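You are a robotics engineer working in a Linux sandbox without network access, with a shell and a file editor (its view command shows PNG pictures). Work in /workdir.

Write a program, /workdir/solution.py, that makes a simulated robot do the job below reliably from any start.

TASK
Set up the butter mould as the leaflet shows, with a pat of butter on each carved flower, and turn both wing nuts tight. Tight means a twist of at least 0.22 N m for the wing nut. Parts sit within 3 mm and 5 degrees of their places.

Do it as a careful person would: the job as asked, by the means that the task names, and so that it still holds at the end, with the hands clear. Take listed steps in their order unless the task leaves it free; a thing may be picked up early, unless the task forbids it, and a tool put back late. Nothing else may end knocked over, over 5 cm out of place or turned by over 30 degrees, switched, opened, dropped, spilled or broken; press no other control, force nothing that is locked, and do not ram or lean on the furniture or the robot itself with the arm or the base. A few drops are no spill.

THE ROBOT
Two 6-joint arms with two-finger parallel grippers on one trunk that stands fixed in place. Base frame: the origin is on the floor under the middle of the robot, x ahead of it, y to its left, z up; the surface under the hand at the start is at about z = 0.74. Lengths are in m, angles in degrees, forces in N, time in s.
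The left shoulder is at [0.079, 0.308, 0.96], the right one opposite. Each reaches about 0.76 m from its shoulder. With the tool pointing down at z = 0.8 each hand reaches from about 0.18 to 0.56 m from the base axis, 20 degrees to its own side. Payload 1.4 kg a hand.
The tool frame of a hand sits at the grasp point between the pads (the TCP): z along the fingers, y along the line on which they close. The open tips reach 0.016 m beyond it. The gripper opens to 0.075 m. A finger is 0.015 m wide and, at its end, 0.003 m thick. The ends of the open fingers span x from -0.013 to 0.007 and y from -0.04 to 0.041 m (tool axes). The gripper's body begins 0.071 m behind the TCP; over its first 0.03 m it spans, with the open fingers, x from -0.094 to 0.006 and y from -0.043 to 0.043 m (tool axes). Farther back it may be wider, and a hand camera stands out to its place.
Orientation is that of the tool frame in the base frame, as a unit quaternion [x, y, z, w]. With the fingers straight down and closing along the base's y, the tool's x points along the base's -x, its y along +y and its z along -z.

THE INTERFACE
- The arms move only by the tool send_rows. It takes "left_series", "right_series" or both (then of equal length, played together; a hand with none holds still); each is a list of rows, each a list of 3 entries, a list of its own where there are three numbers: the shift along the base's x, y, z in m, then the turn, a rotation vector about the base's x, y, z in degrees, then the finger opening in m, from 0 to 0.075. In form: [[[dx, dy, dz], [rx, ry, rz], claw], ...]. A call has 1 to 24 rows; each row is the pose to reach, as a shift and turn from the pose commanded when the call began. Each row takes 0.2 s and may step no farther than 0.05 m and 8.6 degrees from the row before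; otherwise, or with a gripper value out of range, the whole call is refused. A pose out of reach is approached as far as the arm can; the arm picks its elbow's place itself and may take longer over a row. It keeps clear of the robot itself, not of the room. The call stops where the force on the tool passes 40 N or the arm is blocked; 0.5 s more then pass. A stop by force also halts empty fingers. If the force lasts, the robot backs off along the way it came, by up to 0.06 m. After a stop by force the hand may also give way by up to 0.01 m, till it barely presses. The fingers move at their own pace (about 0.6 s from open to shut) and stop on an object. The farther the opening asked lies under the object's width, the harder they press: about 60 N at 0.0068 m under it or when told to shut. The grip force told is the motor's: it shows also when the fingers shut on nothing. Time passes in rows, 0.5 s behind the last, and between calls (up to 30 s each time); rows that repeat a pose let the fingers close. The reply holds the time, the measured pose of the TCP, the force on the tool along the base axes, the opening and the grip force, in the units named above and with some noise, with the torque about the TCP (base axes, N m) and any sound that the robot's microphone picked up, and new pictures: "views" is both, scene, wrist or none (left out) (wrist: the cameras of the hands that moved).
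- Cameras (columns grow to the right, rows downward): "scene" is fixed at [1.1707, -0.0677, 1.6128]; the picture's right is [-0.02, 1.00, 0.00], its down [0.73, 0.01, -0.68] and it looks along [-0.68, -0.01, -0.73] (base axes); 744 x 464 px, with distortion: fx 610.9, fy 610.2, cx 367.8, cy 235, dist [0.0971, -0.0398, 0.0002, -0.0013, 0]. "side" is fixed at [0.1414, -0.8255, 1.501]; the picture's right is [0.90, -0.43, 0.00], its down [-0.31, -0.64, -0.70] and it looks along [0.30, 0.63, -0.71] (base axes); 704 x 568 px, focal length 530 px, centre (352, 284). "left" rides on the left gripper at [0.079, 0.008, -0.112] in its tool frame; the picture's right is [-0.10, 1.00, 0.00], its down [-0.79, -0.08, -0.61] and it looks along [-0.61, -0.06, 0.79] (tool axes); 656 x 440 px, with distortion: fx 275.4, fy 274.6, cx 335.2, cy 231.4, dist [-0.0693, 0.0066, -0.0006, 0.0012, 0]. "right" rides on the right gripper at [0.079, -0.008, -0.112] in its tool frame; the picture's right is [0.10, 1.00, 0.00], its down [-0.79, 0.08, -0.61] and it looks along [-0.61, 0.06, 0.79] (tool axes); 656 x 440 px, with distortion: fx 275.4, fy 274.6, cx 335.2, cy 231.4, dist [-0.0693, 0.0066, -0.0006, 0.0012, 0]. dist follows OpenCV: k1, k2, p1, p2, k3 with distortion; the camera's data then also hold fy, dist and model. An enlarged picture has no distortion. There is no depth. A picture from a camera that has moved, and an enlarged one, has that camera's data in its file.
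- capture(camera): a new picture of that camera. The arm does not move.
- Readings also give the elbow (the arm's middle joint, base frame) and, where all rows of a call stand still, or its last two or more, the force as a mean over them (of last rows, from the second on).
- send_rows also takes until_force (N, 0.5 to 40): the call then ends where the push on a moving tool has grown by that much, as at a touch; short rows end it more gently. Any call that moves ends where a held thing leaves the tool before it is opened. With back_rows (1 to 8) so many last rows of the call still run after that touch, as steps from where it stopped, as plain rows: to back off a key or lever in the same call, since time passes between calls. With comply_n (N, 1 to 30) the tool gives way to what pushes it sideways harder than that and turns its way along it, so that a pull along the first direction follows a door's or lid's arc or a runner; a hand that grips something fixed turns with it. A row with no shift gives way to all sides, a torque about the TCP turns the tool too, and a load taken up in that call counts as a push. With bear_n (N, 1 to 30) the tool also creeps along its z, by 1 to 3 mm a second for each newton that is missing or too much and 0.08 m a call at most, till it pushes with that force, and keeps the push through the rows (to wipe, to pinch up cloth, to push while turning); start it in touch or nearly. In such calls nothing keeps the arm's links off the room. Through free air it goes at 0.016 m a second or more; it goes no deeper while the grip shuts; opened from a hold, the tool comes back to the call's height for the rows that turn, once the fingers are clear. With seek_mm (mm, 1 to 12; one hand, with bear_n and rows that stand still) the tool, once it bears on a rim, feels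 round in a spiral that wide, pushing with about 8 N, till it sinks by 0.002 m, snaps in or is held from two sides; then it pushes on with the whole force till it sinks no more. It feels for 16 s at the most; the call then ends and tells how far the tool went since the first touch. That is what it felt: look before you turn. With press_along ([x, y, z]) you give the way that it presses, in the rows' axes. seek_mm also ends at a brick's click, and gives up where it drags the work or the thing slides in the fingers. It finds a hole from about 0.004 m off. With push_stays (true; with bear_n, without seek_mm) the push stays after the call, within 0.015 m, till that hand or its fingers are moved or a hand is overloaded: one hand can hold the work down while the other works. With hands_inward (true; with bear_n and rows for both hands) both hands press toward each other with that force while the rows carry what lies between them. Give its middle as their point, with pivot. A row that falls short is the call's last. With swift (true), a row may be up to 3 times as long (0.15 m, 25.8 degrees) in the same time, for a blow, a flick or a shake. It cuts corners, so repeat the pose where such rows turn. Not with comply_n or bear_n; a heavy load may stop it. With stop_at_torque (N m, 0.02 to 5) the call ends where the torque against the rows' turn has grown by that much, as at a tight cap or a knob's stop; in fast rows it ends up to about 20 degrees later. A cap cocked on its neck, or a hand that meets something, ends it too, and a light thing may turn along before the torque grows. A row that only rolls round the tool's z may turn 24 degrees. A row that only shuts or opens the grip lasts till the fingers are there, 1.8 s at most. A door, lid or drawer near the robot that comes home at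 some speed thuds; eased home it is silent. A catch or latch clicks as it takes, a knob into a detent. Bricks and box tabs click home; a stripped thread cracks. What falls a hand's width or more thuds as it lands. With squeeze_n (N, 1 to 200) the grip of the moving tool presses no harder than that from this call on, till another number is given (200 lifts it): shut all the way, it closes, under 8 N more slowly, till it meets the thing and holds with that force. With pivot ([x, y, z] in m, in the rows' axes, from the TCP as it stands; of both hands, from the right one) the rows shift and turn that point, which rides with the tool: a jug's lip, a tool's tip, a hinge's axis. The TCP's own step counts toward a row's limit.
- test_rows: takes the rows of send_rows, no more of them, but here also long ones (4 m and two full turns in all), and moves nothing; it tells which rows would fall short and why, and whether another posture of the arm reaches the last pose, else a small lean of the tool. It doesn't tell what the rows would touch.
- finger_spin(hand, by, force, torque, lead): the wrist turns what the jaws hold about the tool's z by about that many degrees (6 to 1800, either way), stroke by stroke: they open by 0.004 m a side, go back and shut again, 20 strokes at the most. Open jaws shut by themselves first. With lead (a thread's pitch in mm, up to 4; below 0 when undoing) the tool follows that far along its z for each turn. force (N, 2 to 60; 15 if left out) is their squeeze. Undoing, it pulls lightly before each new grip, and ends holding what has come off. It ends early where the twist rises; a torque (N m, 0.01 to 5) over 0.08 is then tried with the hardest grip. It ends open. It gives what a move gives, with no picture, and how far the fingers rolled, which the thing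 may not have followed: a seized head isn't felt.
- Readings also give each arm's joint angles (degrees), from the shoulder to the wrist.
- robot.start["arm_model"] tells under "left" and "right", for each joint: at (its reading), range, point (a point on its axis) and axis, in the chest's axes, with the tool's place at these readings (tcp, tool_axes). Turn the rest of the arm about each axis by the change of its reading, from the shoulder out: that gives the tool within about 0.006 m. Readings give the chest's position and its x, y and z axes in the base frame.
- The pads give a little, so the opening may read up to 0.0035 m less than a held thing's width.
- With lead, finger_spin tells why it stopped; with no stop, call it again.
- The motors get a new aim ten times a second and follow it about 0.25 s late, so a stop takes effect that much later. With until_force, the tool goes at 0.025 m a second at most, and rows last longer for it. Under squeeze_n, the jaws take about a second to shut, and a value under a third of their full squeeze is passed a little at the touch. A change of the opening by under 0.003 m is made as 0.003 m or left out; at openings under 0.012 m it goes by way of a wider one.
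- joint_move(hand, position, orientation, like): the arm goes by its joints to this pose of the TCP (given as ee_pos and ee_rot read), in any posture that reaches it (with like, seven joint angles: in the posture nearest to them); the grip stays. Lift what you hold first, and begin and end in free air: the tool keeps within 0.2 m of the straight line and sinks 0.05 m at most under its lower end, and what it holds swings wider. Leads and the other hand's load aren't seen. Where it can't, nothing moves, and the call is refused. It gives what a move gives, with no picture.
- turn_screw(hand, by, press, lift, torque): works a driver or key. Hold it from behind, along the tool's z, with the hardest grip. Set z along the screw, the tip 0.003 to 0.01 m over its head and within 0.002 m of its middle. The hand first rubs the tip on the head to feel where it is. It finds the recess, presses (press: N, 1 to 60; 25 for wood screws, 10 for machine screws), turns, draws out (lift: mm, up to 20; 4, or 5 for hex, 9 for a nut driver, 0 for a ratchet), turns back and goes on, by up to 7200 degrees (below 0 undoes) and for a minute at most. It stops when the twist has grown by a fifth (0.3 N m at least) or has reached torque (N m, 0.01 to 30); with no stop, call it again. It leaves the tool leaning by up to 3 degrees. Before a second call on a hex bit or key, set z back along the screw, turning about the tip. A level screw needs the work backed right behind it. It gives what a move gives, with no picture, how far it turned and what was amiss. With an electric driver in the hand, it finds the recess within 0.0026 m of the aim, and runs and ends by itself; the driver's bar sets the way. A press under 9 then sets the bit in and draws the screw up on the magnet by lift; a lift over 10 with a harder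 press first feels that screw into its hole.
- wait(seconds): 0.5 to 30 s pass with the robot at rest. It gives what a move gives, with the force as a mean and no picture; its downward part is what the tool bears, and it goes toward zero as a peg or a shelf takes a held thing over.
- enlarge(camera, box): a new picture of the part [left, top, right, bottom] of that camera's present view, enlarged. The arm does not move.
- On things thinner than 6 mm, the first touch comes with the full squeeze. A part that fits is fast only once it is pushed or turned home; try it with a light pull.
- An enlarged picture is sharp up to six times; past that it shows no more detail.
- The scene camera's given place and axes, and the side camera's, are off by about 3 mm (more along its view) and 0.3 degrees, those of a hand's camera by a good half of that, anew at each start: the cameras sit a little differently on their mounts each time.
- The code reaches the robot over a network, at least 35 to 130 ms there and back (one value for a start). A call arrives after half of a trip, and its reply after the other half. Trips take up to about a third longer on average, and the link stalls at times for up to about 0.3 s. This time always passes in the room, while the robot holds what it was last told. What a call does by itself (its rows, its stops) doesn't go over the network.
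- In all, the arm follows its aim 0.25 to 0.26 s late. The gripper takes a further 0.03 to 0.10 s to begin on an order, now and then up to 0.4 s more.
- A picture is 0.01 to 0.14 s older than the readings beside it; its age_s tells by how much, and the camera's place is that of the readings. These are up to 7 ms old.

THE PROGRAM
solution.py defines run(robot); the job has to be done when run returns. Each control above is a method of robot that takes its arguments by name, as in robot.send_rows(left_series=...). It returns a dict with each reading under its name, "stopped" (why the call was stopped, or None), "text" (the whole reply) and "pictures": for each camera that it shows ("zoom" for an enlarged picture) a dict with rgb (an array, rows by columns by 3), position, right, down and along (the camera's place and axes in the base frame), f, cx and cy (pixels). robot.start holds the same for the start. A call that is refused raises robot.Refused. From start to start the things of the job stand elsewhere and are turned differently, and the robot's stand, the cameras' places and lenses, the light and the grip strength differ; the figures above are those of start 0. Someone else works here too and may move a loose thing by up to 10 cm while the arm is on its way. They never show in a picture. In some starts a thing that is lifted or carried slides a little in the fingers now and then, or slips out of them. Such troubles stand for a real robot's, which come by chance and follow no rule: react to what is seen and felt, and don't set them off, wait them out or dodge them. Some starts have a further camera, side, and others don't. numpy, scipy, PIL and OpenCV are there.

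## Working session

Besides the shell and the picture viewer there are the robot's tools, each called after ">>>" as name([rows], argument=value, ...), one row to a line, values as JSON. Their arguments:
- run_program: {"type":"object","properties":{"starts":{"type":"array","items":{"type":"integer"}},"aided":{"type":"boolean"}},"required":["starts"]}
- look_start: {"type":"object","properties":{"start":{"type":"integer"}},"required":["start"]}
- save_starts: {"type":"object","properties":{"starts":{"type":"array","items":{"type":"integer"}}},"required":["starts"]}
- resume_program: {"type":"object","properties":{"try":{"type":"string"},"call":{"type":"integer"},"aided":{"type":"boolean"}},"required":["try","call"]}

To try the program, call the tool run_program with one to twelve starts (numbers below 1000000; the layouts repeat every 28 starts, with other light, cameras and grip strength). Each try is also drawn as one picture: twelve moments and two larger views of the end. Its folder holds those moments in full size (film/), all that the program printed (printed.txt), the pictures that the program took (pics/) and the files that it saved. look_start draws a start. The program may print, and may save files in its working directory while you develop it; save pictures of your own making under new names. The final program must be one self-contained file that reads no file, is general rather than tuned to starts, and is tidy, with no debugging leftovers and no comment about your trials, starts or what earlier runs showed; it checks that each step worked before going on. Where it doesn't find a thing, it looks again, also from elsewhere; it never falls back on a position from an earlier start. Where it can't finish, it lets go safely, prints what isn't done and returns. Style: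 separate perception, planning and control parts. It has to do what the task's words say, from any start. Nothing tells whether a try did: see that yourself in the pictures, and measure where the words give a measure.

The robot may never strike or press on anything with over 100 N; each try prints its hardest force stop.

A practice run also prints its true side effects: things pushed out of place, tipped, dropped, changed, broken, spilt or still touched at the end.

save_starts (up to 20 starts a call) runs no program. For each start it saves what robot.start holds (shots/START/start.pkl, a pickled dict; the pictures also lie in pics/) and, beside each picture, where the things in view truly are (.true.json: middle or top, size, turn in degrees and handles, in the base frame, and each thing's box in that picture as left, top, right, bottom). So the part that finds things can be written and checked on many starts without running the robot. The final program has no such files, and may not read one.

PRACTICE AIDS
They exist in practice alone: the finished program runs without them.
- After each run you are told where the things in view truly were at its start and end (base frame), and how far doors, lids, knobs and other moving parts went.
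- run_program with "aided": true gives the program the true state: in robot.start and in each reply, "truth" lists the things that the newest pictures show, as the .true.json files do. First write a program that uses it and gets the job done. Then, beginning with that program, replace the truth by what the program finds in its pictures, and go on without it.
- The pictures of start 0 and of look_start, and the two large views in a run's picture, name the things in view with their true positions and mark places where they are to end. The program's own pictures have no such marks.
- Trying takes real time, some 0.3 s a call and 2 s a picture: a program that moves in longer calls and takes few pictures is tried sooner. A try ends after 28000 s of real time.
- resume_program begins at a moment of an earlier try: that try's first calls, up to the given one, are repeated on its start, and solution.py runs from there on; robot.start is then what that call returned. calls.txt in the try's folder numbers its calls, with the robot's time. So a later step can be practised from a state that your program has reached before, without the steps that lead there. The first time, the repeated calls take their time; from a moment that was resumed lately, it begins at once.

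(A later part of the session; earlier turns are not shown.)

```bash
cd /workdir; cat src/skills.py
```

```text
from control import *


class Stuck(Exception):
    """The job cannot be finished."""


class Seat:
    """A part's place in the base's frame. It is let go `drop` above it and may first touch at the `entries` above it."""

    def __init__(self, kind, x, y, z, turn=0, entries=(), drop=0):
        self.kind, self.pose = kind, pose(rot_z(turn * DEG), np.array([x, y, z]) * MM)
        self.entries, self.drop = np.array(entries) * MM, drop * MM
        self.thing, self.hand, self.done = None, None, False

    def poses(self):
        return [self.pose @ pose(rot_z(a * DEG)) for a in range(0, 360, 30 if self.kind == "wing nut" else 180)]


def leaflet_steps():
    return [[Seat("carved plate", x, 0, 24, entries=[5]) for x in (-39, 39)],
            [Seat("long side", 0, y, 18, entries=[18, 6]) for y in (-29, 29)],
            [Seat("cross board", x, 0, 24, 90, entries=[50, 22]) for x in (0, -78, 78)],
            [Seat("butter pat", x, 0, 36, entries=[38], drop=23) for x in (-39, 39)],
            [Seat("pressing block", x, 0, 64, entries=[10]) for x in (-39, 39)],
            [Seat("press bar", 0, 0, 97, entries=[23])],
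            [Seat("wing nut", x, 0, 118, entries=[2]) for x in (-118, 118)]]


NUT_DOWN, PITCH, TIGHT = 0.111, 1.25 * MM, 0.48
BOSS_GRASP = pinch(0, 0, 3.5 * MM, 0, 0)


def squeeze_for(move):
    if move.thing.kind == "wing nut":
        return 10 if rest_of(move.thing.pose) else 25
    return 4 if move.thing.kind == "butter pat" else 200


def resting_doubt(thing, place, shift_mm, turn_deg):
    """The covariance of a thing that rests on the table; a lying nut may also roll onto a wing."""
    cov = spread((shift_mm, shift_mm, 0.2), (0.2, 0.2, turn_deg))
    return cov + spread(0, (0, 0, 12), place[:3, :3]) if thing.kind == "wing nut" and rest_of(place) == 1 else cov


class Worker:
    """The handling skills."""

    def __init__(self, link, world, planner):
        self.link, self.world, self.planner = link, world, planner
        self.arms = {hand: Arm(link, world, name) for name, hand in world.hands.items()}
        self.finder, self.base = Finder(world), None

    def note(self, *words):
        pass

    def way(self, arm, goal, opening):
        up, middle, over = self.planner.path(arm.hand, goal, arm.opening if opening is None else opening)
        rise = arm.straight(up, 0.025) if norm(pose_gap(arm.hand.tool, up)[0]) > 2 * MM else []
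        return rise + [middle, over] + arm.straight(goal, 0.02, over)

    def travel(self, arm, goal, opening=None, look=True):
        arm.go(self.way(arm, goal, opening), opening, look=look)

    def park(self, needed=None):
        """Takes the arms home, both at once if both are out, unless only the needed one is."""
        homes = {arm: mirrored(hand, *HOME) for hand, arm in self.arms.items()}
        out = [arm for arm, home in homes.items() if norm(pose_gap(arm.hand.tool, home)[0]) > 0.05]
        if len(out) == 2:
            go_together({arm: self.way(arm, homes[arm], None) for arm in out})
        elif out and out[0] is not needed:
            self.travel(out[0], homes[out[0]], look=False)

    def call_on(self, hand):
        """The arm of this hand, with the other one out of its way."""
        self.park(self.arms[hand])
        return self.arms[hand]

    def look_from(self, hand, tool):
        """The arm of this hand, with a picture from this pose or as near to it as it gets."""
        arm = self.call_on(hand)
        try:
            self.travel(arm, tool, None if hand.load else OPEN)
        except FellShort:
            arm.rest()
        return arm

    def survey(self):
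        """Finds the parts and maps the table: from across it, from high above, and if need be from nearer by."""
        for hand, arm in self.arms.items():
            arm.go([mirrored(hand, *HOME)], OPEN)
        self.finder.take_in(View(self.link.capture(camera="scene")["pictures"]["scene"]), self.world.cameras["scene"])
        for rows in (HIGH_LOOKOUTS, LOW_LOOKOUTS):
            for hand, tool in self.planner.lookouts(rows):
                self.finder.take_in(View(self.look_from(hand, tool).picture), hand)
            self.finder.settle()
            missing = [looks.shape.name for looks in self.finder.missing() if looks.shape.name != "leaflet"]
            if not missing:
                self.finder.add_holders()
            self.planner.floor = self.finder.floor()
            if not missing:
                self.base = self.world.of_kind("base")[0]
                return
        raise Stuck("not found: " + ", ".join(missing))

    def find_again(self, thing):
        """Looks for a lost thing round where it was, and then all over the table."""
        searches = [(self.planner.vantages(thing.centre), 0.15), (self.planner.lookouts(LOW_LOOKOUTS + HIGH_LOOKOUTS), 1.5)]
        earlier = []
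        for hand, tool, reach in ((*view, reach) for views, reach in searches for view in views):
            arm = self.look_from(hand, tool)
            arm.look()
            sighting = self.finder.spot(arm.view, thing, reach)
            self.note("spot", arm, thing, sighting)
            if sighting and sighting.quality > 0.5:
                if sighting.quality > 0.72 or any(norm(s.centre - sighting.centre) < 8 * MM for s in earlier):
                    self.world.relocate(thing, sighting.pose, resting_doubt(thing, sighting.pose, 3, 4), hand)
                    return
                earlier.append(sighting)
        raise Stuck("a %s cannot be found" % thing.kind)

    def watch(self, arm, *things):
        """Looks from the hand, and once more with less trust in the model if one of these things does not fit."""
        state = self.world.state()
        arm.look()
        self.note("look", arm, things)
        doubtful = [t for t in things if not t.fits()]
        if doubtful:
            self.world.restore(state)
            arm.rest()
            self.world.slacken(arm.hand, 9)
            for t in doubtful:
                if t.holder:
                    self.world.loosen(t, spread((5, 0.5, 5), (2, 12, 2)))
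                else:
                    self.world.loosen(t, spread(3, 4) if t.base else resting_doubt(t, t.pose, 8, 8))
            state = self.world.state()
            arm.look()
            self.note("look", arm, things)
            for t in things:
                if not t.fits(0.4 if t.holder or t.base or t is self.base else 0.62):
                    self.world.restore(state)
                    t.lost = not t.holder and not t.base
                    raise Trouble("the %s is not where it should be" % t.kind)
        for t in self.planner.loose():
            if t.seen[1] > 40 and not t.holder:
                t.strikes = (t.strikes + 1) * (t.seen[0] < 0.4)

    def glance(self, points, *things):
        """Fits the model to an enlarged picture of these points from the scene camera."""
        camera = self.world.cameras["scene"]
        box = camera.box_round(points)
        if box:
            view = View(self.link.enlarge(camera="scene", box=box)["pictures"]["zoom"])
            self.world.observe(view, camera)
            self.note("glance", view, things)

    def steer(self, arm, target, tolerance, tries=3):
        """Corrects by the readings till the tool is at the pose."""
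        for _ in range(tries):
            if norm(pose_gap(arm.hand.tool, target)[0]) < tolerance:
                break
            arm.go([target], pace=0.3)

    def pick(self, arm, move):
        thing, hand = move.thing, arm.hand

        def tool(height):
            return raised(stance(thing) @ move.tool, height)

        thing.tried_grasps.append((hand, move.tool))
        over = apply(thing.pose, thing.shape.corners)[:, 2].max() - apply(tool(0), CLOUD.hull)[:, 2].min()
        self.travel(arm, tool(over + 0.04), move.opening)
        self.watch(arm, thing)
        arm.go(arm.straight(tool(over + 0.005)), look=True)
        self.watch(arm, thing)
        touching = bool(rest_of(thing.pose))
        arm.go(arm.straight(tool(-1.5 * MM * touching), 0.006), free=not touching, look=True)
        self.watch(arm, thing)
        self.steer(arm, tool(0), (4 if touching else 1.5) * MM)
        self.note("grasp", arm, tool(0))
        miss, ahead = pose_gap(hand.tool, tool(0))[0], -unit(np.cross(UP, hand.tool[:3, 1]))
        short = np.clip(miss @ ahead, 0, 0.02 * (hand.joints[2] < CREEPS_BELOW))
        if norm(miss - ahead * short) > 8 * MM:
            raise Trouble("the hand does not get to the " + thing.kind)
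        thing.lost, thing.guesses = True, [thing.pose]
        if short > 5 * MM and move.rough:
            arm.go([tool(-8 * MM)], free=False)
        arm.grip(0, squeeze_n=squeeze_for(move))
        self.note("width", hand.width / MM, move.width / MM)
        if abs(hand.width - move.width + 1 * MM) > (12 if move.rough else 3.5) * MM:
            raise Trouble("the grip on the %s failed" % thing.kind)
        planned, grip = inv(move.tool), inv(hand.tool) @ thing.pose
        d, turn = pose_gap(planned, grip)
        grip, cov = moved(planned, d * [1, 0, 1], turn * [0, 1, 0]), spread((0.8, 0.2, 0.8), (0.4, 1.5, 0.25))
        if move.rough:
            grip, cov = between(planned, inv(hand.tool) @ thing.pose, 0.5), spread(3, (3, 3, 12), planned[:3, :3] @ thing.pose[:3, :3].T)
        elif thing.kind == "butter pat":
            across = np.abs(move.tool[:2, 1])
            thing.shape = make_butter(squeezed=1 - across * (1 - (hand.width + 0.2 * MM) / move.width))
        elif thing.kind == "pressing block" or (thing.kind == "wing nut" and not touching):
            grip = moved(grip, turn=planned[:3, 2] * (turn @ planned[:3, 2]))
            cov = cov + spread(0, (0, 0, 3), planned[:3, :3])
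        elif thing.kind == "wing nut":
            grip = inv(hand.tool) @ thing.pose
            grip = moved(grip, -apply(grip, UP * WING_TIP) * [0, 1, 0])
            about_tips = carried(np.eye(3), -grip[:3, 2] * WING_TIP)
            cov = about_tips @ spread((1, 0.3, 1), (4, 7, 4)) @ about_tips.T
        self.world.take(thing, hand, grip, cov)
        arm.go(arm.straight(raised(hand.tool, 0.03), 0.01), look=True)
        self.watch(arm, thing)

    def let_go(self, arm, move, opening):
        self.world.put(move.thing, move.thing.pose, spread(1.5, 2), arm.hand)
        arm.grip(opening, 2)

    def put_down(self, arm, move):
        thing = move.thing

        def tool(height):
            planned = move.place @ (move.tool if move.rough or thing.kind == "wing nut" else inv(thing.grip))
            lowest = apply(planned @ thing.grip, thing.shape.corners)[:, 2].min()
            return raised(planned, TABLE + height - lowest)

        self.travel(arm, tool(0.02))
        arm.look()
        arm.go(arm.straight(tool(-1.5 * MM), 0.005), free=False)
        self.note("tilt", math.degrees(math.acos(thing.pose[2, 2])))
        if apply(thing.pose, thing.shape.corners)[:, 2].min() > TABLE + 5 * MM:
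            self.planner.floor.shun(move.place[:3, 3])
            move.tries += 1
            raise Trouble("the %s does not get down to the table" % thing.kind)
        self.let_go(arm, move, move.opening)
        rest = at_rest(thing.pose)
        self.world.put(thing, rest, resting_doubt(thing, rest, 2.5, 5), arm.hand)
        thing.guesses = []
        arm.go(arm.straight(raised(arm.hand.tool, 0.05)), look=True)
        self.watch(arm, thing)

    def rake(self, arm, move):
        """Draws a far part nearer with the end of the bar, which is then to go back to where it lay."""
        bar, (thing, pull) = move.thing, move.rakes
        start = moved(move.place, -thing.pose[:3, 3])
        move.rakes, move.goal, move.place = None, None, bar.guesses[0]
        thing.rakes += 1

        def tool(height, part=0.0):
            return moved(start, thing.pose[:3, 3] + UP * height + pull * part) @ inv(bar.grip)

        self.travel(arm, tool(0.04))
        self.watch(arm, bar, thing)
        arm.go(arm.straight(tool(0.01)), look=True)
        self.watch(arm, bar, thing)
        self.glance(apply(thing.pose, thing.shape.corners), bar, thing)
        self.note("grasp", arm, tool(0.01))
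        way = arm.straight(tool(-2 * MM), 0.005) + arm.straight(tool(-2 * MM, 1), 0.008, tool(-2 * MM))
        arm.go(way + arm.straight(tool(0.04, 0.9), 0.012, way[-1]), free=False)
        there = moved(thing.pose, pull * 0.9)
        self.world.put(thing, there, resting_doubt(thing, there, 15, 15))
        self.world.loosen(bar, spread((1, 0.2, 1), (0.2, 2, 0.2)))
        thing.lost, thing.guesses, thing.tried_grasps = True, [there], []

    def deliver(self, move):
        """Takes the part in the hand to its seat or to its place on the table."""
        arm = self.call_on(move.hand)
        move.tries += 1
        if move.rakes:
            self.rake(arm, move)
        if not move.goal:
            self.put_down(arm, move)
        elif move.thing.kind == "wing nut":
            self.start_nut(arm, move)
        else:
            self.insert(arm, move)

    def withdraw(self, arm):
        """Lifts a hand that is down among the things; an empty one opens a little first."""
        if arm.hand.tool[2, 3] < TABLE + 0.17:
            if not arm.hand.load:
                arm.go([arm.hand.tool], min(arm.hand.width + 0.012, OPEN), free=False)
            with contextlib.suppress(FellShort):
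                arm.go(arm.straight(raised(arm.hand.tool, 0.04), 0.008))

    def misfit(self, thing, place):
        """How far the part's lower corners are from over their places, and how high the highest is above its place."""
        corners = np.array([(x, y, 0) for x in (-0.5, 0.5) for y in (-0.5, 0.5)]) * thing.shape.size
        gaps = apply(inv(place) @ thing.pose, corners) - corners
        return np.abs(gaps[:, :2]).max(), gaps[:, 2].max()

    def hover(self, arm, thing, local, height, tolerance):
        """Brings the held part over its seat, and corrects it by eye."""
        for _ in range(3):
            arm.go(arm.straight(self.base.pose @ raised(local, height) @ inv(thing.grip), 0.008), look=True)
            self.watch(arm, thing, self.base)
            if self.misfit(thing, self.base.pose @ local)[0] < tolerance:
                break
        self.note("align", thing, self.base.pose @ local)

    def peck(self, arm, thing, local, entry, depth):
        """Lowers the part past an entry. Where it lands on the rim, the picture shows how to aim the next try."""
        offset, limit, rng = np.zeros(3), np.array([4 * MM, 4 * MM, 2 * DEG]), np.random.default_rng(0)

        def tool(height):
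            return self.base.pose @ local @ pose(rot_z(offset[2]), (*offset[:2], height)) @ inv(thing.grip)

        for attempt in range(12):
            above = tool(entry + 4 * MM)
            arm.go([above] * 3 + arm.straight(tool(depth), 0.0025, above), pace=0.3, free=False, look=True)
            self.world.jolt(thing)
            self.watch(arm, thing, self.base)
            if attempt % 3 == 1 or thing.kind == "butter pat":
                self.glance(apply(thing.pose, thing.shape.corners), thing, self.base)
            self.note("down", thing, self.base.pose @ local, entry, depth, arm.hand.force, offset)
            if self.misfit(thing, self.base.pose @ local)[1] < entry - 2.5 * MM:
                return offset
            at = inv(self.base.pose @ local) @ thing.pose
            scatter = rng.normal(size=3) * [0.6 * MM, 0.6 * MM, 0.5 * MM / thing.shape.size[0]] * (attempt > 2)
            offset = np.clip(offset - 0.7 * np.array([*at[:2, 3], yaw_of(at)]) + scatter, -limit, limit)
        raise Trouble("the %s does not go in" % thing.kind)

    def sweep_in(self, arm, thing, local):
        """Drags a long side's lower corner across the groove till it drops in, then lowers the other end."""
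        out, end = np.sign(local[1, 3] * local[1, 1]), np.sign(apply(inv(thing.grip), PAD)[0])
        corner = np.array([end * 98, out * 5, 0]) * MM

        def play(step, *keys):
            """Each key: the corner's shift toward its end, outward and up (mm), and how far the other end is raised."""
            path = [arm.hand.tool]
            for x, y, z, pitch in keys:
                at = pose(rot_y(end * pitch * DEG), corner + np.array([end * x, out * y, z]) * MM) @ shift(*-corner)
                path += arm.straight(self.base.pose @ local @ at @ inv(thing.grip), step * MM, path[-1])
            arm.go(path[1:], free=z > 20, look=True)
            self.world.jolt(thing)
            self.watch(arm, thing, self.base)
            self.note("down", thing, self.base.pose @ local, 0, z * MM, arm.hand.force, np.zeros(3))
            return apply(inv(self.base.pose @ local) @ thing.pose, corner)[2]

        for attempt in range(4):
            play(8, (-6, 3.5 + attempt, 23, 2))
            low = play(1.5, (-6, 3.5 + attempt, 9, 2), (-6, 1, 0, 2), (-6, -7, 0, 2), (-6, 5, 0, 2), (-6, 0, 0, 2))
            for reach in (8, 9, 10):
                if 2.5 * MM < low < 12 * MM:
                    low = play(2, (-6, -reach, 0, 2), (-6, reach, 0, 2), (-6, -reach, 0, 2), (-6, 0, 0, 2))
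            for _ in range(2 * (low < 3.5 * MM)):
                play(3, (-4, 0, 1, 2), (7, 0, 1, 2), (7, 0, 0, 0), (6, 0, -2, -1), (0, 0, -3, 0))
                if self.misfit(thing, self.base.pose @ local)[1] < 3 * MM:
                    return
        raise Trouble("the long side does not go in")

    def insert(self, arm, move):
        thing, (seat, local) = move.thing, move.goal
        thing.guesses.append(self.base.pose @ local)
        self.travel(arm, self.base.pose @ raised(local, seat.entries[0] + 0.022) @ inv(thing.grip))
        self.watch(arm, thing, self.base)
        self.hover(arm, thing, local, seat.entries[0] + 0.009, 4 * MM)
        self.glance(apply(thing.pose, thing.shape.corners), thing, self.base)
        if thing.kind == "long side":
            self.sweep_in(arm, thing, local)
        else:
            self.hover(arm, thing, local, seat.entries[0] + 0.004, 1.5 * MM)
            for entry in seat.entries:
                offset = self.peck(arm, thing, local, entry, max(entry - 7 * MM, -3 * MM))
            end = pose(rot_z(offset[2] / 2), (*offset[:2] / 2, seat.drop or -3 * MM))
            arm.go(arm.straight(self.base.pose @ local @ end @ inv(thing.grip), 0.005), free=False, look=True)
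            self.world.jolt(thing)
            self.watch(arm, thing, self.base)
            self.note("down", thing, self.base.pose @ local, 0, 0, arm.hand.force, offset)
        if self.misfit(thing, self.base.pose @ local)[1] > seat.drop + 0.012:
            raise Trouble("the %s does not go down" % thing.kind)
        self.let_go(arm, move, move.width + (0.02 if seat.drop else 0.007))
        place, tilts = self.base.pose @ local, np.minimum(1.5, 2 * MM / thing.shape.size[[1, 0, 0]] / DEG)
        self.world.put(thing, place, spread((1, 1, 1.5), tilts, place[:3, :3]), self.base)
        arm.go(arm.straight(raised(arm.hand.tool, 0.05), 0.01), look=True)
        self.watch(arm, thing, self.base)
        self.note("placed", thing, self.base.pose @ local)
        if not self.settle_in(thing, seat):
            self.glance(apply(thing.pose, thing.shape.corners), thing, self.base)
            if not self.settle_in(thing, seat):
                raise Trouble("the %s does not sit right" % thing.kind)

    def settle_in(self, thing, seat):
        """Takes the part as built in if it sits in the seat. Returns whether it does."""
        sideways, high = min(self.misfit(thing, self.base.pose @ local) for local in seat.poses())
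        if sideways < 3.5 * MM and high < (8 if seat.drop else 3.5) * MM:
            thing.base, seat.thing, seat.done = self.base, thing, True
        return seat.done

    def on_stud(self, seat, yaw, height):
        return pose(rot_z(yaw), apply(self.base.pose, [*seat.pose[:2, 3], height]))

    def stroke_ends(self, hand, seat, grasp):
        """The nut's turn with the wrist wound back, and at the end of a stroke, which leaves room for tightening."""
        ends = []
        for roll in (-102 * DEG, 78 * DEG):
            yaw = math.atan2(*(self.on_stud(seat, 0, 0)[:3, 3] - hand.kin.foot)[1::-1]) - roll
            yaw -= math.atan2(-grasp[0, 1], grasp[1, 1])
            for _ in range(4):
                yaw += wrap(hand.joints_for(self.on_stud(seat, yaw, NUT_DOWN) @ grasp)[5] - roll)
            ends.append(yaw)
        return ends

    def turn(self, arm, seat, grasp, start, end, height, **options):
        yaws = np.linspace(start, end, int(abs(end - start) / (7.9 * DEG)) + 2)[1:]
        return arm.go([self.on_stud(seat, yaw, height) @ grasp for yaw in yaws], **options)

    def start_nut(self, arm, move):
        """Sets the nut on its stud and gives it a first turn, till a light pull no longer lifts it."""
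        thing, seat, hand = move.thing, move.goal[0], arm.hand
        rest = seat.pose[2, 3]
        for attempt in range(4):
            first, last = self.stroke_ends(hand, seat, inv(thing.grip))
            local = inv(self.base.pose) @ self.on_stud(seat, first, rest)
            self.travel(arm, self.base.pose @ raised(local, 0.022) @ inv(thing.grip))
            self.watch(arm, thing, self.base)
            self.hover(arm, thing, local, 0.009, 2 * MM)
            self.glance(apply(thing.pose, thing.shape.corners), thing, self.base)
            self.hover(arm, thing, local, 0.005, 0.8 * MM)
            arm.go(arm.straight(self.base.pose @ raised(local, -0.004) @ inv(thing.grip), 0.002), free=False)
            self.turn(arm, seat, inv(thing.grip), first, last, rest - 0.004, free=False, stop_at_torque=0.15)
            low = hand.tool
            arm.go(arm.straight(raised(low, 0.009), 0.003), free=False)
            self.note("pull", (hand.tool[2, 3] - low[2, 3]) / MM, hand.force)
            if hand.tool[2, 3] - low[2, 3] < 0.004:
                arm.go([low], free=False)
                there = self.on_stud(seat, yaw_of(thing.pose), rest)
                self.world.put(thing, there, spread((0.3, 0.3, 1), (0.5, 0.5, 8)), self.base)
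                thing.base, seat.thing, seat.hand = self.base, thing, hand
                arm.grip(OPEN, 2)
                return
        raise Trouble("the wing nut does not take the thread")

    def find_wings(self, arm, thing):
        """Looks at a nut on its stud, whichever way its wings point."""
        def agreement(where):
            others = [t for t in self.world.known if t is not thing]
            share, count = support(arm.view, Body(thing.shape, where), others, arm.hand.bodies())
            return (share - 0.5) * count

        self.watch(arm, self.base)
        best = max((moved(thing.pose, turn=UP * a * DEG) for a in range(-90, 90, 6)), key=agreement)
        if agreement(best) > agreement(thing.pose) + 2:
            self.world.put(thing, best, spread((0.3, 0.3, 0.8), (0.3, 0.3, 4)), self.base)
            self.world.observe(arm.view, arm.hand, [thing], rough=False)

    def screw_down(self, seat):
        """Turns a nut down its stud, half a turn at a time, and then tight."""
        thing, hand, arm = seat.thing, seat.hand, self.call_on(seat.hand)
        first, last = self.stroke_ends(hand, seat, BOSS_GRASP)

        def height():
            return float(np.clip((inv(self.base.pose) @ thing.pose)[2, 3], NUT_DOWN, seat.pose[2, 3]))

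        def wound_back():
            return first + 11 * DEG - (first + 11 * DEG - yaw_of(thing.pose)) % math.pi

        def turned():
            return (first + last) / 2 + wrap(yaw_of(hand.tool @ inv(BOSS_GRASP)) - (first + last) / 2)

        if norm(apply(hand.tool, PAD) - thing.centre) > 0.008:
            self.travel(arm, self.on_stud(seat, wound_back(), height() + 0.03) @ BOSS_GRASP, OPEN)
            self.find_wings(arm, thing)
            arm.go(arm.straight(self.on_stud(seat, wound_back(), height()) @ BOSS_GRASP, 0.008))
        stops = 0
        for stroke in range(22):
            for _ in range(3):
                self.turn(arm, seat, BOSS_GRASP, turned(), wound_back(), height(), look=True)
                self.find_wings(arm, thing)
                if abs(wrap(wound_back() - turned(), math.pi)) < 12 * DEG:
                    break
            arm.grip(0, squeeze_n=30)
            start, stopped = turned(), False
            if abs(hand.width - 17 * MM) < 4 * MM:
                stopped = self.turn(arm, seat, BOSS_GRASP, start, last, height() - 1.5 * MM, free=False, stop_at_torque=0.13)
            stops = (stops + 1) * stopped
            self.note("stroke", thing, seat, height() / MM, hand.width / MM, stopped, hand.torque[2])
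            seat.done = stopped and height() < NUT_DOWN + (1 + min(stops, 2) * 1.5) * MM and self.tighten(arm, seat, turned())
            arm.grip(OPEN)
            gone = turned() - start
            there = self.on_stud(seat, yaw_of(thing.pose) + gone, max(height() + PITCH * gone / (2 * math.pi), NUT_DOWN))
            self.world.put(thing, there, spread((0.3, 0.3, 0.6), (0.3, 0.3, 12)), self.base)
            if seat.done:
                arm.go(arm.straight(raised(hand.tool, 0.04), 0.01))
                return
        raise Trouble("the wing nut does not come tight")

    def tighten(self, arm, seat, yaw):
        """Turns on in small steps till the wrist shows the twist, with a margin for its friction."""
        arm.grip(0, 2, squeeze_n=200)
        for step in range(1, 12):
            arm.go([self.on_stud(seat, yaw - step * 3 * DEG, NUT_DOWN) @ BOSS_GRASP] * 2, free=False)
            self.note("twist", arm.hand.torque[2])
            if arm.hand.torque[2] > TIGHT or arm.hand.joints[5] > 110 * DEG:
                break
        tight = arm.hand.torque[2] > TIGHT
        arm.go([arm.hand.tool], free=False)
        return tight

    def move_base(self, site):
        """Takes the base by both studs to its site."""
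        def plan():
            way = self.planner.carry_base(base, site)
            if not way:
                raise Trouble("the base cannot be taken by both studs")
            return way

        base = self.base
        self.park()
        for attempt in range(2):
            go_together({self.arms[hand]: self.way(self.arms[hand], raised(start, 0.075), 0.045)
                         for hand, (start, _) in plan()[0].items()}, 0.045, views="wrist")
            for arm in self.arms.values():
                self.watch(arm, base)
            tools, site, lift = plan()
            if all(norm(pose_gap(hand.tool, ends[0])[1]) < 0.3 for hand, ends in tools.items()):
                break
        arms = {self.arms[hand]: ends for hand, ends in tools.items()}
        go_together({arm: arm.straight(raised(start, 0.06)) + arm.straight(start, start=raised(start, 0.06))
                     for arm, (start, _) in arms.items()})
        for arm, (start, _) in arms.items():
            self.steer(arm, start, 1.5 * MM)
            arm.grip(0, squeeze_n=30)
            self.note("width", arm.hand.width / MM, 16)
            if abs(arm.hand.width - 15.5 * MM) > 3 * MM:
                raise Trouble("the grip on a stud failed")
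        first = base.pose
        studs = {arm: apply(inv(first), apply(ends[0], PAD)) for arm, ends in arms.items()}
        count = int(max(norm(pose_gap(*ends)[0]) for ends in arms.values()) / 0.012) + 2

        def tool(arm, part, height):
            m = between(*arms[arm], part)
            return moved(m, apply(between(first, site, part), studs[arm]) - apply(m, PAD) + UP * height)

        rises = np.linspace(0, lift, int(lift / 0.01) + 2)[1:]
        way = [(0, h) for h in rises] + [(p, lift) for p in np.linspace(0, 1, count)[1:]] + [(1, lift - h) for h in rises]
        go_together({arm: [tool(arm, *at) for at in way] for arm in arms})
        a, b = sorted(arms, key=lambda arm: studs[arm][0])
        pads = [apply(arm.hand.tool, PAD) for arm in (a, b)]
        where = pose(rot_z(math.atan2(*(pads[1] - pads[0])[1::-1])), (*np.mean(pads, 0)[:2], TABLE))
        self.note("base", where, site, lift)
        self.world.put(base, where, spread((3, 3, 0.2), (0.1, 0.1, 1.5)))
        for arm in arms:
            arm.grip(0.045, 2)
        go_together({arm: arm.straight(raised(arm.hand.tool, 0.08)) for arm in arms}, views="wrist")
        for arm in arms:
            self.watch(arm, base)
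```

```bash
cd /workdir; cat src/job.py src/control.py src/harness.py
```

```text
from skills import *

# ---------------------------------------------------------------- the job

MOST_STEPS, MOST_TROUBLES = 110, 30


class Job:
    """Follows the leaflet, planning each piece of work afresh from what the model holds."""

    def __init__(self, worker):
        self.worker, self.world, self.planner = worker, worker.world, worker.planner
        self.steps, self.move = leaflet_steps(), None
        self.site, self.base_moves, self.prepared, self.corridors = None, 0, set(), {}

    @property
    def base(self):
        return self.worker.base

    def seats_for(self, kind):
        return [seat for step in self.steps for seat in step if seat.kind == kind and not seat.thing]

    def route(self, thing, seats, where, **options):
        """The way of a part to one of these seats, with the base at `where`. A nut goes to the stud on its own side."""
        hands = list(self.world.hands.values())
        if thing.kind == "wing nut":
            seats = sorted(seats, key=lambda seat: (where @ seat.pose)[1, 3])
            nuts = sorted((t for t in self.world.of_kind("wing nut") if not t.base), key=lambda t: t.pose[1, 3])
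            seats = [seats[min(nuts.index(thing), len(seats) - 1)]]
            hands = [self.world.hands["left" if (where @ seats[0].pose)[1, 3] > where[1, 3] else "right"]]
        goals = [(seat, local) for seat in seats for local in seat.poses()]
        move = self.planner.route(thing, [where @ raised(local, seat.drop) for seat, local in goals], hands, **options)
        if move and move.goal is not None:
            move.goal = goals[move.goal]
        return move

    def route_in_turn(self, thing, where, aside=False):
        """The way of a part to its seat, with all built in by then that the leaflet has before it."""
        order = [step[0].kind for step in self.steps]
        left = [t for t in self.world.things if t is not thing and t is not self.base
                and (t.kind not in order or order.index(t.kind) >= order.index(thing.kind))]
        later = Relief(self.planner.floor, left + [Body(self.base.shape if thing.kind == order[0] else MOULD, where)])
        return self.route(thing, self.seats_for(thing.kind), where, aside=aside, later=later)

    def keep_clear(self, where):
        self.planner.reserved = [footprint(self.base.shape, where, 0.03)] + [
            corridor for thing, corridor in self.corridors.items() if not thing.base]

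    def unblock(self, thing, seats):
        """The move that takes another part out of the way of the hand that is to fetch this one, or None."""
        others = sorted((t for t in self.planner.loose() if t is not thing), key=lambda t: norm(t.centre - thing.centre))
        for other in others[:4]:
            move = self.route(thing, seats, self.base.pose, without=other)
            if move:
                self.corridors[thing] = apply(stance(thing) @ move.tool, CLOUD.hull * 1.2)
                self.keep_clear(self.base.pose)
                return self.route_in_turn(other, self.base.pose, aside=True)
        return None

    def rake_for(self, thing):
        """The move with the bar that serves to draw a far part nearer, or None."""
        bar = self.world.of_kind("press bar")[0]
        if thing.kind in SMALL_PARTS and thing is not bar and not bar.base and thing.rakes < 3:
            for place, pull in self.planner.rakes(thing, bar)[:12]:
                move = self.planner.route(bar, [place, place @ pose(rot_z(math.pi))], self.planner.hands)
                if move and move.cost < 11:
                    move.rakes = None if move.goal is None else (thing, pull)
                    return move
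        return None

    def carry(self, move):
        if move.spare() < (STRAIN if move.thing.tried_grasps else 0.03):
            move = self.rake_for(move.thing) or move
        self.move = move
        self.worker.note("move", move)
        self.worker.pick(self.worker.call_on(move.hand), move)
        self.worker.deliver(move)

    def prepare(self):
        """Clears the site, brings the base there, and moves the parts that could not be fetched once the mould stands.
        Returns whether there was something to do."""
        if self.site is None:
            self.site = self.planner.site(self.base)
        sited = norm(pose_gap(self.base.pose, self.site)[0]) < 0.02 and abs(
            wrap(yaw_of(self.base.pose) - yaw_of(self.site), math.pi)) < 10 * DEG or self.base_moves >= 3
        where = self.base.pose if sited else self.site
        self.keep_clear(where)
        in_way = [] if sited else self.planner.lying_on(self.base, where)
        for thing in in_way + [t for t in self.planner.loose() if t not in self.prepared]:
            move = self.route_in_turn(thing, where, aside=thing in in_way)
            if move and move.goal:
                self.prepared.add(thing)
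            elif move:
                self.carry(move)
                return True
        if not sited:
            self.base_moves, self.prepared = self.base_moves + 1, set()
            self.worker.move_base(self.site)
        return not sited

    def build(self, step):
        """Brings a part of this step nearer to its seat, or screws it down."""
        started = [seat for seat in step if seat.thing and not seat.done]
        if started:
            return self.worker.screw_down(started[0])
        seat = next(seat for seat in step if not seat.done)
        seats = self.seats_for(seat.kind) if seat.kind == "wing nut" else [seat]
        self.keep_clear(self.base.pose)
        parts = [t for t in self.world.of_kind(seat.kind) if not t.base]
        if seat.kind != "wing nut" and any(self.worker.settle_in(t, seat) for t in parts):
            return None
        moves = [self.route(t, seats, self.base.pose) for t in parts]
        if not any(moves):
            moves = [self.unblock(t, seats) for t in parts]
        if not any(moves):
            raise Stuck("there is no way to fetch a " + seat.kind)
        self.carry(min(filter(None, moves), key=lambda move: move.cost))

    def advance(self):
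        """Does the next piece of work. Returns False when there is none left."""
        step = next((step for step in self.steps if not all(seat.done for seat in step)), None)
        lost = [t for t in self.world.things if t.lost or t.strikes > 2]
        if step is None:
            return False
        if self.base is None:
            self.worker.survey()
        elif lost:
            lost[0].lost = True
            self.worker.find_again(lost[0])
        elif self.move and self.move.thing.holder:
            if self.move.tries > 1:
                self.move = self.planner.aside(self.move.hand)
            self.worker.deliver(self.move)
        elif any(seat.thing for seat in self.steps[0]) or not self.prepare():
            self.build(step)
        return True

    def recover(self):
        """Takes note of what has left the fingers, and gets the hands clear."""
        for hand, arm in self.worker.arms.items():
            if hand.has_lost_load():
                thing = hand.load
                self.world.put(thing, at_rest(thing.pose), spread(30, 30))
                thing.lost = True
        for arm in self.worker.arms.values():
            self.worker.withdraw(arm)

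    def work(self):
        troubles, shaken = 0, False
        for _ in range(MOST_STEPS):
            try:
                if shaken:
                    self.recover()
                shaken = False
                if not self.advance():
                    return
            except (Trouble, self.worker.link.Refused) as trouble:
                print("Trouble:", trouble)
                troubles, shaken = troubles + 1, True
                if troubles > MOST_TROUBLES:
                    break
        raise Stuck("too many tries have failed")

    def finish(self):
        """Puts down what a hand still holds, takes the hands away, and tells what is left."""
        for _ in range(3):
            try:
                self.recover()
                for hand in self.world.hands.values():
                    if hand.load:
                        self.worker.deliver(self.planner.aside(hand))
                self.worker.park()
                break
            except (Trouble, self.worker.link.Refused) as trouble:
                print("Trouble:", trouble)
        left = [seat.kind for step in self.steps for seat in step if not seat.done]
        print("Not done: " + ", ".join(left) if left else "The mould is set up and both wing nuts are tight.")


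def run(robot):
    world = World(robot.start)
    job = Job(Worker(robot, world, Planner(world)))
    try:
        job.work()
    except Stuck as reason:
        print("Giving up:", reason)
    finally:
        job.finish()
from planning import *

# ---------------------------------------------------------------- control

ROW_SHIFT, ROW_TURN, MAX_ROWS = 0.045, 8.4 * DEG, 24
CREEPS_BELOW = 36 * DEG  # With a straighter elbow the hand takes seconds to get to where it is read.


class Trouble(Exception):
    """A step did not go as planned; the job makes things safe, looks again and plans anew."""


class FellShort(Trouble):
    """The arm could not take a pose, and its call ended there."""


class Lag:
    """How far each joint comes to rest from its aim: friction against the last motion, and sag. Learnt on the way."""

    def __init__(self):
        self.state = np.column_stack([np.array([0.13, 0.3, 0.25, 0.12, 0.2, 0.15]), np.zeros(6)]) * DEG
        self.cov = np.tile(np.diag([0.12 * DEG, 0.2 * DEG]) ** 2, (6, 1, 1))

    def lead(self, motion):
        return self.state[:, 0] * np.tanh(motion / (0.04 * DEG)) + self.state[:, 1]

    def learn(self, motion, travel, lag):
        self.cov[:, 0, 0] += (0.01 * DEG) ** 2
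        self.cov[:, 1, 1] += (0.02 * DEG) ** 2 + (0.004 * travel) ** 2
        for j in np.flatnonzero(np.abs(motion) > 0.08 * DEG):
            row = np.array([np.sign(motion[j]), 1])
            gain = self.cov[j] @ row / (row @ self.cov[j] @ row + (0.06 * DEG) ** 2)
            self.state[j] += gain * np.clip(lag[j] - row @ self.state[j], -0.4 * DEG, 0.4 * DEG)
            self.cov[j] -= np.outer(gain, row @ self.cov[j])


def falls_short(reply):
    return "out of reach" in reply["text"]


def check(reply):
    if reply["stopped"]:
        raise Trouble(reply["stopped"])
    if falls_short(reply):
        raise FellShort("a pose is out of reach")


class Arm:
    """Moves one hand by true poses and looks through its camera."""

    def __init__(self, link, world, name):
        self.link, self.world, self.name = link, world, name
        self.hand = world.hands[name]
        self.kin, self.lag = self.hand.kin, Lag()
        self.aim = self.hand.reading.copy()
        self.opening = min(self.hand.width, OPEN)
        self.picture = self.view = None
        self.adrift = False

    def rows(self, aims):
        return [[d.tolist(), (a / DEG).tolist(), self.opening] for d, a in (pose_gap(self.aim, p) for p in aims)]

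    def update(self, reply, aim):
        ended = bool(reply["stopped"]) or falls_short(reply)
        self.aim = self.hand.reading.copy() if ended else aim
        self.adrift |= ended
        self.picture = reply["pictures"].get(self.name)

    def send(self, aims, opening=None, look=False, **options):
        """Plays these commanded poses. Returns whether the torque that was asked for stopped it."""
        self.opening = self.opening if opening is None else float(np.clip(opening, 0, OPEN))
        for first in range(0, len(aims), MAX_ROWS):
            part = aims[first:first + MAX_ROWS]
            if look and first + MAX_ROWS >= len(aims):
                options["views"] = "wrist"
            reply = self.link.send_rows(**{self.name + "_series": self.rows(part)}, **options)
            self.world.take_reading(reply)
            self.update(reply, part[-1])
            if "torque grew" in (reply["stopped"] or ""):
                return True
            if self.hand.has_lost_load():
                raise Trouble("the part has left the fingers")
            check(reply)
        return False

    def aims(self, tools, pace=1.0):
        """Commanded poses that take the tool through these true poses, straight in joint space, ahead by the lag."""
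        aims, aimed, was = [self.aim], self.kin.solve(self.aim)[0], self.hand.joints_for(self.hand.tool)
        for tool, before in zip(tools, [None, *tools]):
            if tool is before:
                aims.append(aims[-1])
                continue
            q = self.hand.joints_for(tool)
            goal, count = q + self.lag.lead(q - was), 1
            while True:
                leg = [aims[-1]] + [self.kin.frames(aimed + (goal - aimed) * i / count)[2] for i in range(1, count + 1)]
                gaps = [pose_gap(a, b) for a, b in zip(leg, leg[1:])]
                over = max(max(norm(d) / ROW_SHIFT, norm(a) / ROW_TURN) for d, a in gaps) / pace
                if over <= 1 or count > 200:
                    break
                count = max(count + 1, int(count * over))
            aims, aimed, was = aims + leg[1:], goal, q
        return aims[1:]

    def go(self, tools, opening=None, pace=1.0, free=True, **options):
        """Moves through these true poses; `free` says that nothing is touched on the way."""
        before = self.hand.joints_for(self.hand.tool)
        last = self.hand.joints_for(tools[-2]) if len(tools) > 1 else before
        aims = self.aims(tools, pace)
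        settling = 14 if self.kin.solve(aims[-1])[0][2] < CREEPS_BELOW else 1
        stopped = self.send(aims + aims[-1:] * settling, opening, **options)
        if free and not stopped:
            now = self.hand.joints_for(self.hand.tool)
            motion = self.hand.joints_for(tools[-1]) - last if len(tools) > 1 else now - before
            likely = self.kin.frames(now + self.lag.lead(motion))[2]
            if self.adrift or (settling == 1 and norm(pose_gap(likely, self.aim)[0]) > 0.012):
                self.aim, self.adrift = likely, False
            elif settling == 1:
                self.lag.learn(motion, np.abs(now - before).max(), self.kin.solve(self.aim)[0] - now)
        return stopped

    def straight(self, tool, step=0.015, start=None):
        """True poses on the straight way to this one, from where the tool is or from `start`."""
        start = self.hand.tool if start is None else start
        d, a = pose_gap(start, tool)
        count = max(1, math.ceil(max(norm(d) / step, norm(a) / (ROW_TURN * 0.9))))
        return [between(start, tool, i / count) for i in range(1, count + 1)]

    def grip(self, opening, rows=1, **options):
        return self.send([self.aim] * rows, opening, **options)

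    def rest(self):
        self.send([self.aim] * 2, look=True)

    def look(self):
        """Fits the model to the picture from where the hand now is."""
        self.view = View(self.picture or self.link.capture(camera=self.name)["pictures"][self.name])
        self.picture = None
        self.world.observe(self.view, self.hand)


def go_together(paths, opening=None, **options):
    """Takes the arms through their true poses, row by row."""
    for arm in paths:
        arm.opening = arm.opening if opening is None else opening
    aims = {arm: arm.aims(tools) for arm, tools in paths.items()}
    count = max(map(len, aims.values()))
    aims = {arm: [rows[len(rows) * i // count] for i in range(count)] + rows[-1:] for arm, rows in aims.items()}
    for first in range(0, count + 1, MAX_ROWS):
        parts = {arm: rows[first:first + MAX_ROWS] for arm, rows in aims.items()}
        reply = next(iter(aims)).link.send_rows(**{arm.name + "_series": arm.rows(p) for arm, p in parts.items()}, **options)
        next(iter(aims)).world.take_reading(reply)
        for arm, part in parts.items():
            arm.update(reply, part[-1])
        check(reply)
import os
os.environ.setdefault("OPENBLAS_NUM_THREADS","1")
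import pickle, time, os, json, sys
from job import *
import world as W
np.set_printoptions(precision=1,suppress=True,linewidth=170)
SH={{'base':'mould base','slate':'butter slate'}.get(k,k):v for k,v in SHAPES.items()}
def truth_pose(t):
    n=t['name']; c=np.array(t['centre'],float); R=rot_z(t['yaw']*DEG)
    if n=='wing nut' and t['tilt']>45:
        R=R@rot_x(math.pi/2); return pose(R,c-R[:,2]*.0115)
    c[2]=t['foot_top_z'][0]; return pose(R,c)
class Link:
    def __init__(s,robot,n=0): s.robot=robot; s.n=n; s.start=robot.start; s.clock=0; s.Refused=robot.Refused; s.truth={}
    def __getattr__(s,k):
        if k.startswith('__') or k=='robot': raise AttributeError(k)
        f=getattr(s.robot,k)
        def call(**kw):
            s.n+=1; r=f(**kw); s.clock=r.get('clock') or s.clock
            if r.get('truth'): s.truth=r['truth']
            if REC: os.makedirs('rec',exist_ok=True); pickle.dump((k,kw,r),open('rec/%03d.pkl'%s.n,'wb'))
            if r['stopped']: print('  [%d] STOP'%s.n,r['stopped'])
            for line in r['text'].split('\n'):
                if not line.startswith(('stops so far','clock','left_','right_','chest','taken','left joints','right joints','truth')) and k!='enlarge': print('  [%d] >'%s.n,line[:300])
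            return r
        return call
    def __getstate__(s): return {k:v for k,v in s.__dict__.items() if k not in('robot','Refused','start')}
def draw(view,bodies,hands=(),scale=2,crop=None,scene=None,spacing=3):
    im=cv2.resize(view.rgb,None,fx=scale,fy=scale,interpolation=cv2.INTER_CUBIC)
    for b in bodies:
        e=visible_edges(view,b,scene or bodies,hands,spacing)
        for p,r in zip(e['pixel'],e['rim']):
            cv2.circle(im,tuple(np.round(((p+.5)*scale-.5)*16).astype(int).tolist()),9,(255,0,255) if r else (0,255,0),-1,cv2.LINE_AA,4)
    if crop: im=im[int(crop[1]*scale):int(crop[3]*scale),int(crop[0]*scale):int(crop[2]*scale)]
    return im
def zoom_box(view,pts,pad=8):
    px=view.project(pts)[0]; lo=np.maximum(px.min(0)-pad,0); hi=np.minimum(px.max(0)+pad,[view.width,view.height])
    return [int(lo[0]),int(lo[1]),int(hi[0]),int(hi[1])] if (hi-lo).min()>8 else None
def add_truth(w,things,cov=spread((1,1,.2),(.2,.2,1))):
    for t in things:
        if t['name'] in SH and t['name']!='leaflet': w.add(Thing(SH[t['name']],truth_pose(t)),cov)
    if not w.of_kind('board stand'):
        c=sorted(w.of_kind('cross board'),key=lambda t:t.pose[1,3])[-1]
        w.add(Thing(SH['board stand'],c.pose@pose(rot_z(-math.pi/2),[0,0,-.008])),cov)
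    if not w.of_kind('slate'):
        a,b=w.of_kind('butter pat'); w.add(Thing(SH['butter slate'],pose(a.pose[:3,:3]@rot_z(math.pi/2),(a.pose[:3,3]+b.pose[:3,3])/2-UP*.008)),spread((3,3,.2),(.2,.2,2)))
    fl=Floor(); u=np.zeros(Floor.SIZE,np.uint8)
    lo=min(apply(t.pose,t.shape.corners)[:,0].min() for t in w.things); hi=max(apply(t.pose,t.shape.corners)[:,1].max() for t in w.things)
    Floor.paint(u,[(x,y) for x in(lo-.02,.7) for y in(-.55,hi)],1); fl.usable=u>0
    return fl

def f1(v,k=1): return '['+' '.join('%.1f'%x for x in np.asarray(v)/k)+']'
def lean_of(T): return math.degrees(math.asin(np.clip(-T[2,0],-1,1)))
class DevWorker(Worker):
    def note(s,what,*a):
        n='[%d %.0fs]'%(s.link.n,s.link.clock)
        if what=='look':
            arm,things=a; bad=[t for t in s.world.things if t.seen[1]>10 and t.seen[0]<.6]
            if bad or VERB or any(t.seen[0]<.8 for t in things): print(n,'look',arm.name[0],' '.join('%s %.2f/%d'%(t.kind[:5],*t.seen) for t in things),'| bad:',[t.kind[:5] for t in s.world.things if t.seen[1]>10 and t.seen[0]<.6])
            im=draw(arm.view,[t for t in s.world.things if t.seen[1]],[b for h in s.world.hands.values() for b in h.bodies()],scene=s.world.things)
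            os.makedirs('ov',exist_ok=True); cv2.imwrite('ov/%03d.jpg'%s.link.n,im[...,::-1],[1,85])
        elif what=='glance':
            view,things=a
            if VERB or any(t.seen[0]<.8 for t in things): print(n,'glance',' '.join('%s %.2f/%d'%(t.kind[:5],*t.seen) for t in things),'| bad:',[t.kind[:5] for t in s.world.things if t.seen[1]>10 and t.seen[0]<.6])
            im=draw(view,[t for t in s.world.things if t.seen[1]],[b for h in s.world.hands.values() for b in h.bodies()],scene=s.world.things,spacing=5)
            os.makedirs('ov',exist_ok=True); cv2.imwrite('ov/%03d.jpg'%s.link.n,im[...,::-1],[1,85])
        elif what=='spot':
            arm,t,x=a; print(n,'spot',t.kind,'was',f1(t.pose[:3,3],MM),x and ('q %.2f share %.2f'%(x.quality,x.share),f1(x.pose[:3,3],MM),round(yaw_of(x.pose)/DEG),round(math.acos(x.pose[2,2])/DEG)),[(u['centre'],u['yaw'],u['tilt']) for u in s.link.truth if u['name'] in SH and SH[u['name']].name==t.kind])
            os.makedirs('ov',exist_ok=True); cv2.imwrite('ov/%03d.jpg'%s.link.n,draw(arm.view,[Body(t.shape,x.pose)] if x else [])[...,::-1],[1,85])
        elif what=='grasp': d,r=pose_gap(a[1],a[0].hand.tool); print(n,'grasp miss',f1(d,MM),f1(r,DEG))
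        elif what in('align','down','placed'):
            m=inv(a[1])@a[0].pose; print(n,what,f1(m[:3,3],MM),f1(log_rot(m[:3,:3]),DEG),*(('entry %.0f cmd %.0f F'%(a[2]/MM,a[3]/MM),f1(a[4]),'off',f1(a[5]/[MM,MM,DEG]),s.brief(a[0])) if what=='down' else ()))
            if what=='placed': s.show_truth(a[0])
        elif what=='move': m=a[0]; print(n,'=== move',m.thing.kind,m.hand.name,'cost %.1f lean %.0f w %.0f'%(m.cost,lean_of(m.place@m.tool),m.width/MM),f1(m.thing.pose[:3,3],MM),'->',f1(m.place[:3,3],MM),bool(m.goal),'rough'*int(m.rough))
        elif what=='stroke':
            t=min((t for t in s.link.truth if t['name']=='wing nut'),key=lambda t:norm(t['centre']-a[0].centre),default=None)
            print(n,'stroke h%.1f w%.1f'%(a[2],a[3]),a[4],a[5],'yaw %.0f %.2f'%(yaw_of(a[0].pose)/DEG,a[0].seen[0]),t and (t['yaw'],round(t['foot_top_z'][0]/MM-740)))
        elif what=='base': print(n,'base',f1(a[0][:3,3],MM),'%.1f'%(yaw_of(a[0])/DEG),'site',f1(a[1][:3,3],MM),'%.1f'%(yaw_of(a[1])/DEG),a[2])
        else: print(n,what,*[round(x,2) if isinstance(x,float) else x for x in a])
    def brief(s,thing):
        tr=[t for t in s.link.truth if t['name'] in SH and SH[t['name']].name==thing.kind]
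        if not tr: return ''
        t=min(tr,key=lambda t:norm(np.array(t['centre'])-thing.centre)); return 'T z%.0f t%s'%(t['foot_top_z'][0]/MM-740,t['tilt'])
    def show_truth(s,thing):
        tr=[t for t in s.link.truth if t['name'] in SH and SH[t['name']].name==thing.kind]
        if tr:
            t=min(tr,key=lambda t:norm(np.array(t['centre'])-thing.centre)); print('    truth',t['centre'],t['yaw'],t['tilt'],t['foot_top_z'],'est',f1(thing.centre,MM),'%.1f'%(yaw_of(thing.pose)/DEG))
def save(job):
    for a in job.worker.arms.values(): a.view=None
    if job.worker.base: job.worker.finder.pictures=[]; job.worker.finder.sightings=[]; job.worker.finder.found={}
    os.makedirs('ck',exist_ok=True); pickle.dump(job,open('ck/%03d.pkl'%job.worker.link.n,'wb')); print('CK',job.worker.link.n,'%.0fs real %.0fs cpu'%(time.time()-T0,time.process_time()))
def load(path,robot=None):
    job=pickle.load(open(path,'rb')); l=job.worker.link
    if robot: l.robot=robot; l.start=robot.start; l.Refused=robot.Refused
    for t in job.world.things:
        t.shape=SHAPES[t.kind]
        for k,v in dict(tried_grasps=[],rakes=0,handled=False).items(): t.__dict__.setdefault(k,v)
    return job
T0=time.time()
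VERB=False
REC=True

class DevJob(Job):
    def advance(s):
        try: return super().advance()
        except Trouble as e: print('[%d] TROUBLE'%s.worker.link.n,e); raise
        finally: save(s)
def drive(job):
    """Runs the job with the log in log.txt, and prints a short summary."""
    import contextlib, traceback
    with open('log.txt','w',buffering=1) as f, contextlib.redirect_stdout(f):
        try: job.work()
        except Stuck as e: print('STUCK',e)
        except Exception: print('CRASH',traceback.format_exc())
        job.finish()
    L=open('log.txt').read().split('\n')
    print('calls',job.worker.link.n,'troubles',sum('TROUBLE' in l for l in L),[l for l in L if l.startswith(('STUCK','CRASH'))],L[-2][:150])
def dev_run(robot):
    link=Link(robot); w=World(robot.start); pickle.dump(robot.start,open('start.pkl','wb'))
    drive(DevJob(DevWorker(link,w,Planner(w))))
def resume(robot,path,steps=None):
    """Goes on from a checkpoint; the robot may have moved since."""
    job=load(path,robot); job.world.take_reading(robot.start) if 'left_ee_pos' in robot.start else None
    for a in job.worker.arms.values():
        if norm(pose_gap(a.aim,a.hand.reading)[0])>.012: a.aim=a.hand.reading.copy(); a.adrift=True
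    if steps: import job as J; J.MOST_STEPS=steps; job.finish=lambda:None; job.__class__=ShortJob
    drive(job)
class ShortJob(DevJob):
    def __getstate__(s): return {k:v for k,v in s.__dict__.items() if k!='finish'}
```

```bash
cd /workdir; cat t_rake.py; cat solution.py; cat ed.py; sed -n 1,400p runs/055_start18/log.txt | cut -c1-200 | head -60
```

```text
import sys,glob; sys.path.insert(0,'/workdir/src')
from harness import *
ims=[]
for s in sys.argv[1:]:
    job=load(sorted(glob.glob(f'runs/{s}/ck/*.pkl'))[0]); w,P=job.world,job.planner
    bar=w.of_kind('press bar')[0]; base=w.of_kind('base')[0]
    t=max(P.loose(),key=lambda t:min(norm(t.centre-h.kin.foot) for h in P.hands))
    R=P.rakes(t,bar); g=GRASPS['press bar']; print(s,t.kind,f1(t.centre,MM),len(R),'bar',f1(bar.centre,MM),round(yaw_of(bar.pose)/DEG))
    for place,pull in R[:8]:
        T=place@g.tools; c=np.array([reach_cost(h,T)+P.relief(bar).crowding(T,g.widths) for h in P.hands]); h,i=np.unravel_index(np.argmin(c),c.shape)
        m=P.route(bar,[place,place@pose(rot_z(math.pi))],P.hands)
        print('  ',f1(pull[:2],MM),'slope %.0f'%(math.asin(-place[2,0])/DEG),'best %.1f'%c.min(),'spare %.0f'%(P.hands[h].kin.solve(T[i])[1]/MM),m and '%.1f'%m.cost, m and m.goal)
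    H=P.relief().heights; im=np.dstack([np.clip((H-TABLE)*2500,0,255)+60*(H>TABLE+.002),P.floor.usable*90,P.floor.usable*90]).clip(0,255).astype(np.uint8)
    ims.append(im[80:520,100:820])
cv2.imwrite('/tmp/a.png',np.vstack([np.hstack(ims[i:i+2]) for i in range(0,len(ims),2)])[...,::-1])
import sys; sys.path.insert(0,'/workdir/src')
from harness import *
import harness
def run(robot):
    harness.VERB=True
    job=load('/workdir/runs/054_start18/ck/132.pkl',robot); w=job.worker; W=job.world
    thing=max(W.of_kind('carved plate'),key=lambda t:t.pose[0,3])
    m=job.rake_for(thing); arm=w.call_on(m.hand); w.pick(arm,m); bar=m.thing; pull=m.rakes[1]
    start=moved(m.place,-thing.pose[:3,3]); origin=thing.pose[:3,3].copy()
    def tool(h,part=0.): return moved(start,origin+UP*h+pull*part)@inv(bar.grip)
    w.travel(arm,tool(.04)); w.watch(arm,bar,thing)
    def step(h,part):
        arm.go(arm.straight(tool(h,part),.004),free=h>.005)
        W.loosen(bar,spread((.5,.2,.5),(.2,1.5,.2))); W.loosen(thing,spread((4,4,.1),(.1,.1,3)))
        w.glance(apply(thing.pose,thing.shape.corners),bar,thing)
        tip=min(apply(bar.pose,bar.shape.corners),key=lambda p:p[2])
        print(w.link.n,h,part,'tip',f1(tip,MM),'slope %.1f'%(math.asin(abs(bar.pose[2,0]))/DEG),'F',f1(arm.hand.force),f1(arm.hand.torque*10),'plate',f1(thing.centre,MM),[t['centre'] for t in w.link.truth if t['name']=='carved plate'])
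    for h,part in ((.01,0),(0,0),(-.006,0),(-.006,.08),(-.006,.16),(-.006,.24),(-.006,.4),(-.006,.6)): step(h,part)
def edit(path,*pairs):
    path='/workdir/src/'+path+'.py'; s=open(path).read()
    for a,b in pairs:
        if isinstance(a,tuple):
            i=s.index(a[0]); j=s.index(a[1],i) if a[1] else len(s); s=s[:i]+b+s[j:]
        else:
            assert s.count(a)==1,(path,a,s.count(a)); s=s.replace(a,b)
    open(path,'w').write(s)sed: can't read runs/055_start18/log.txt: No such file or directory
```

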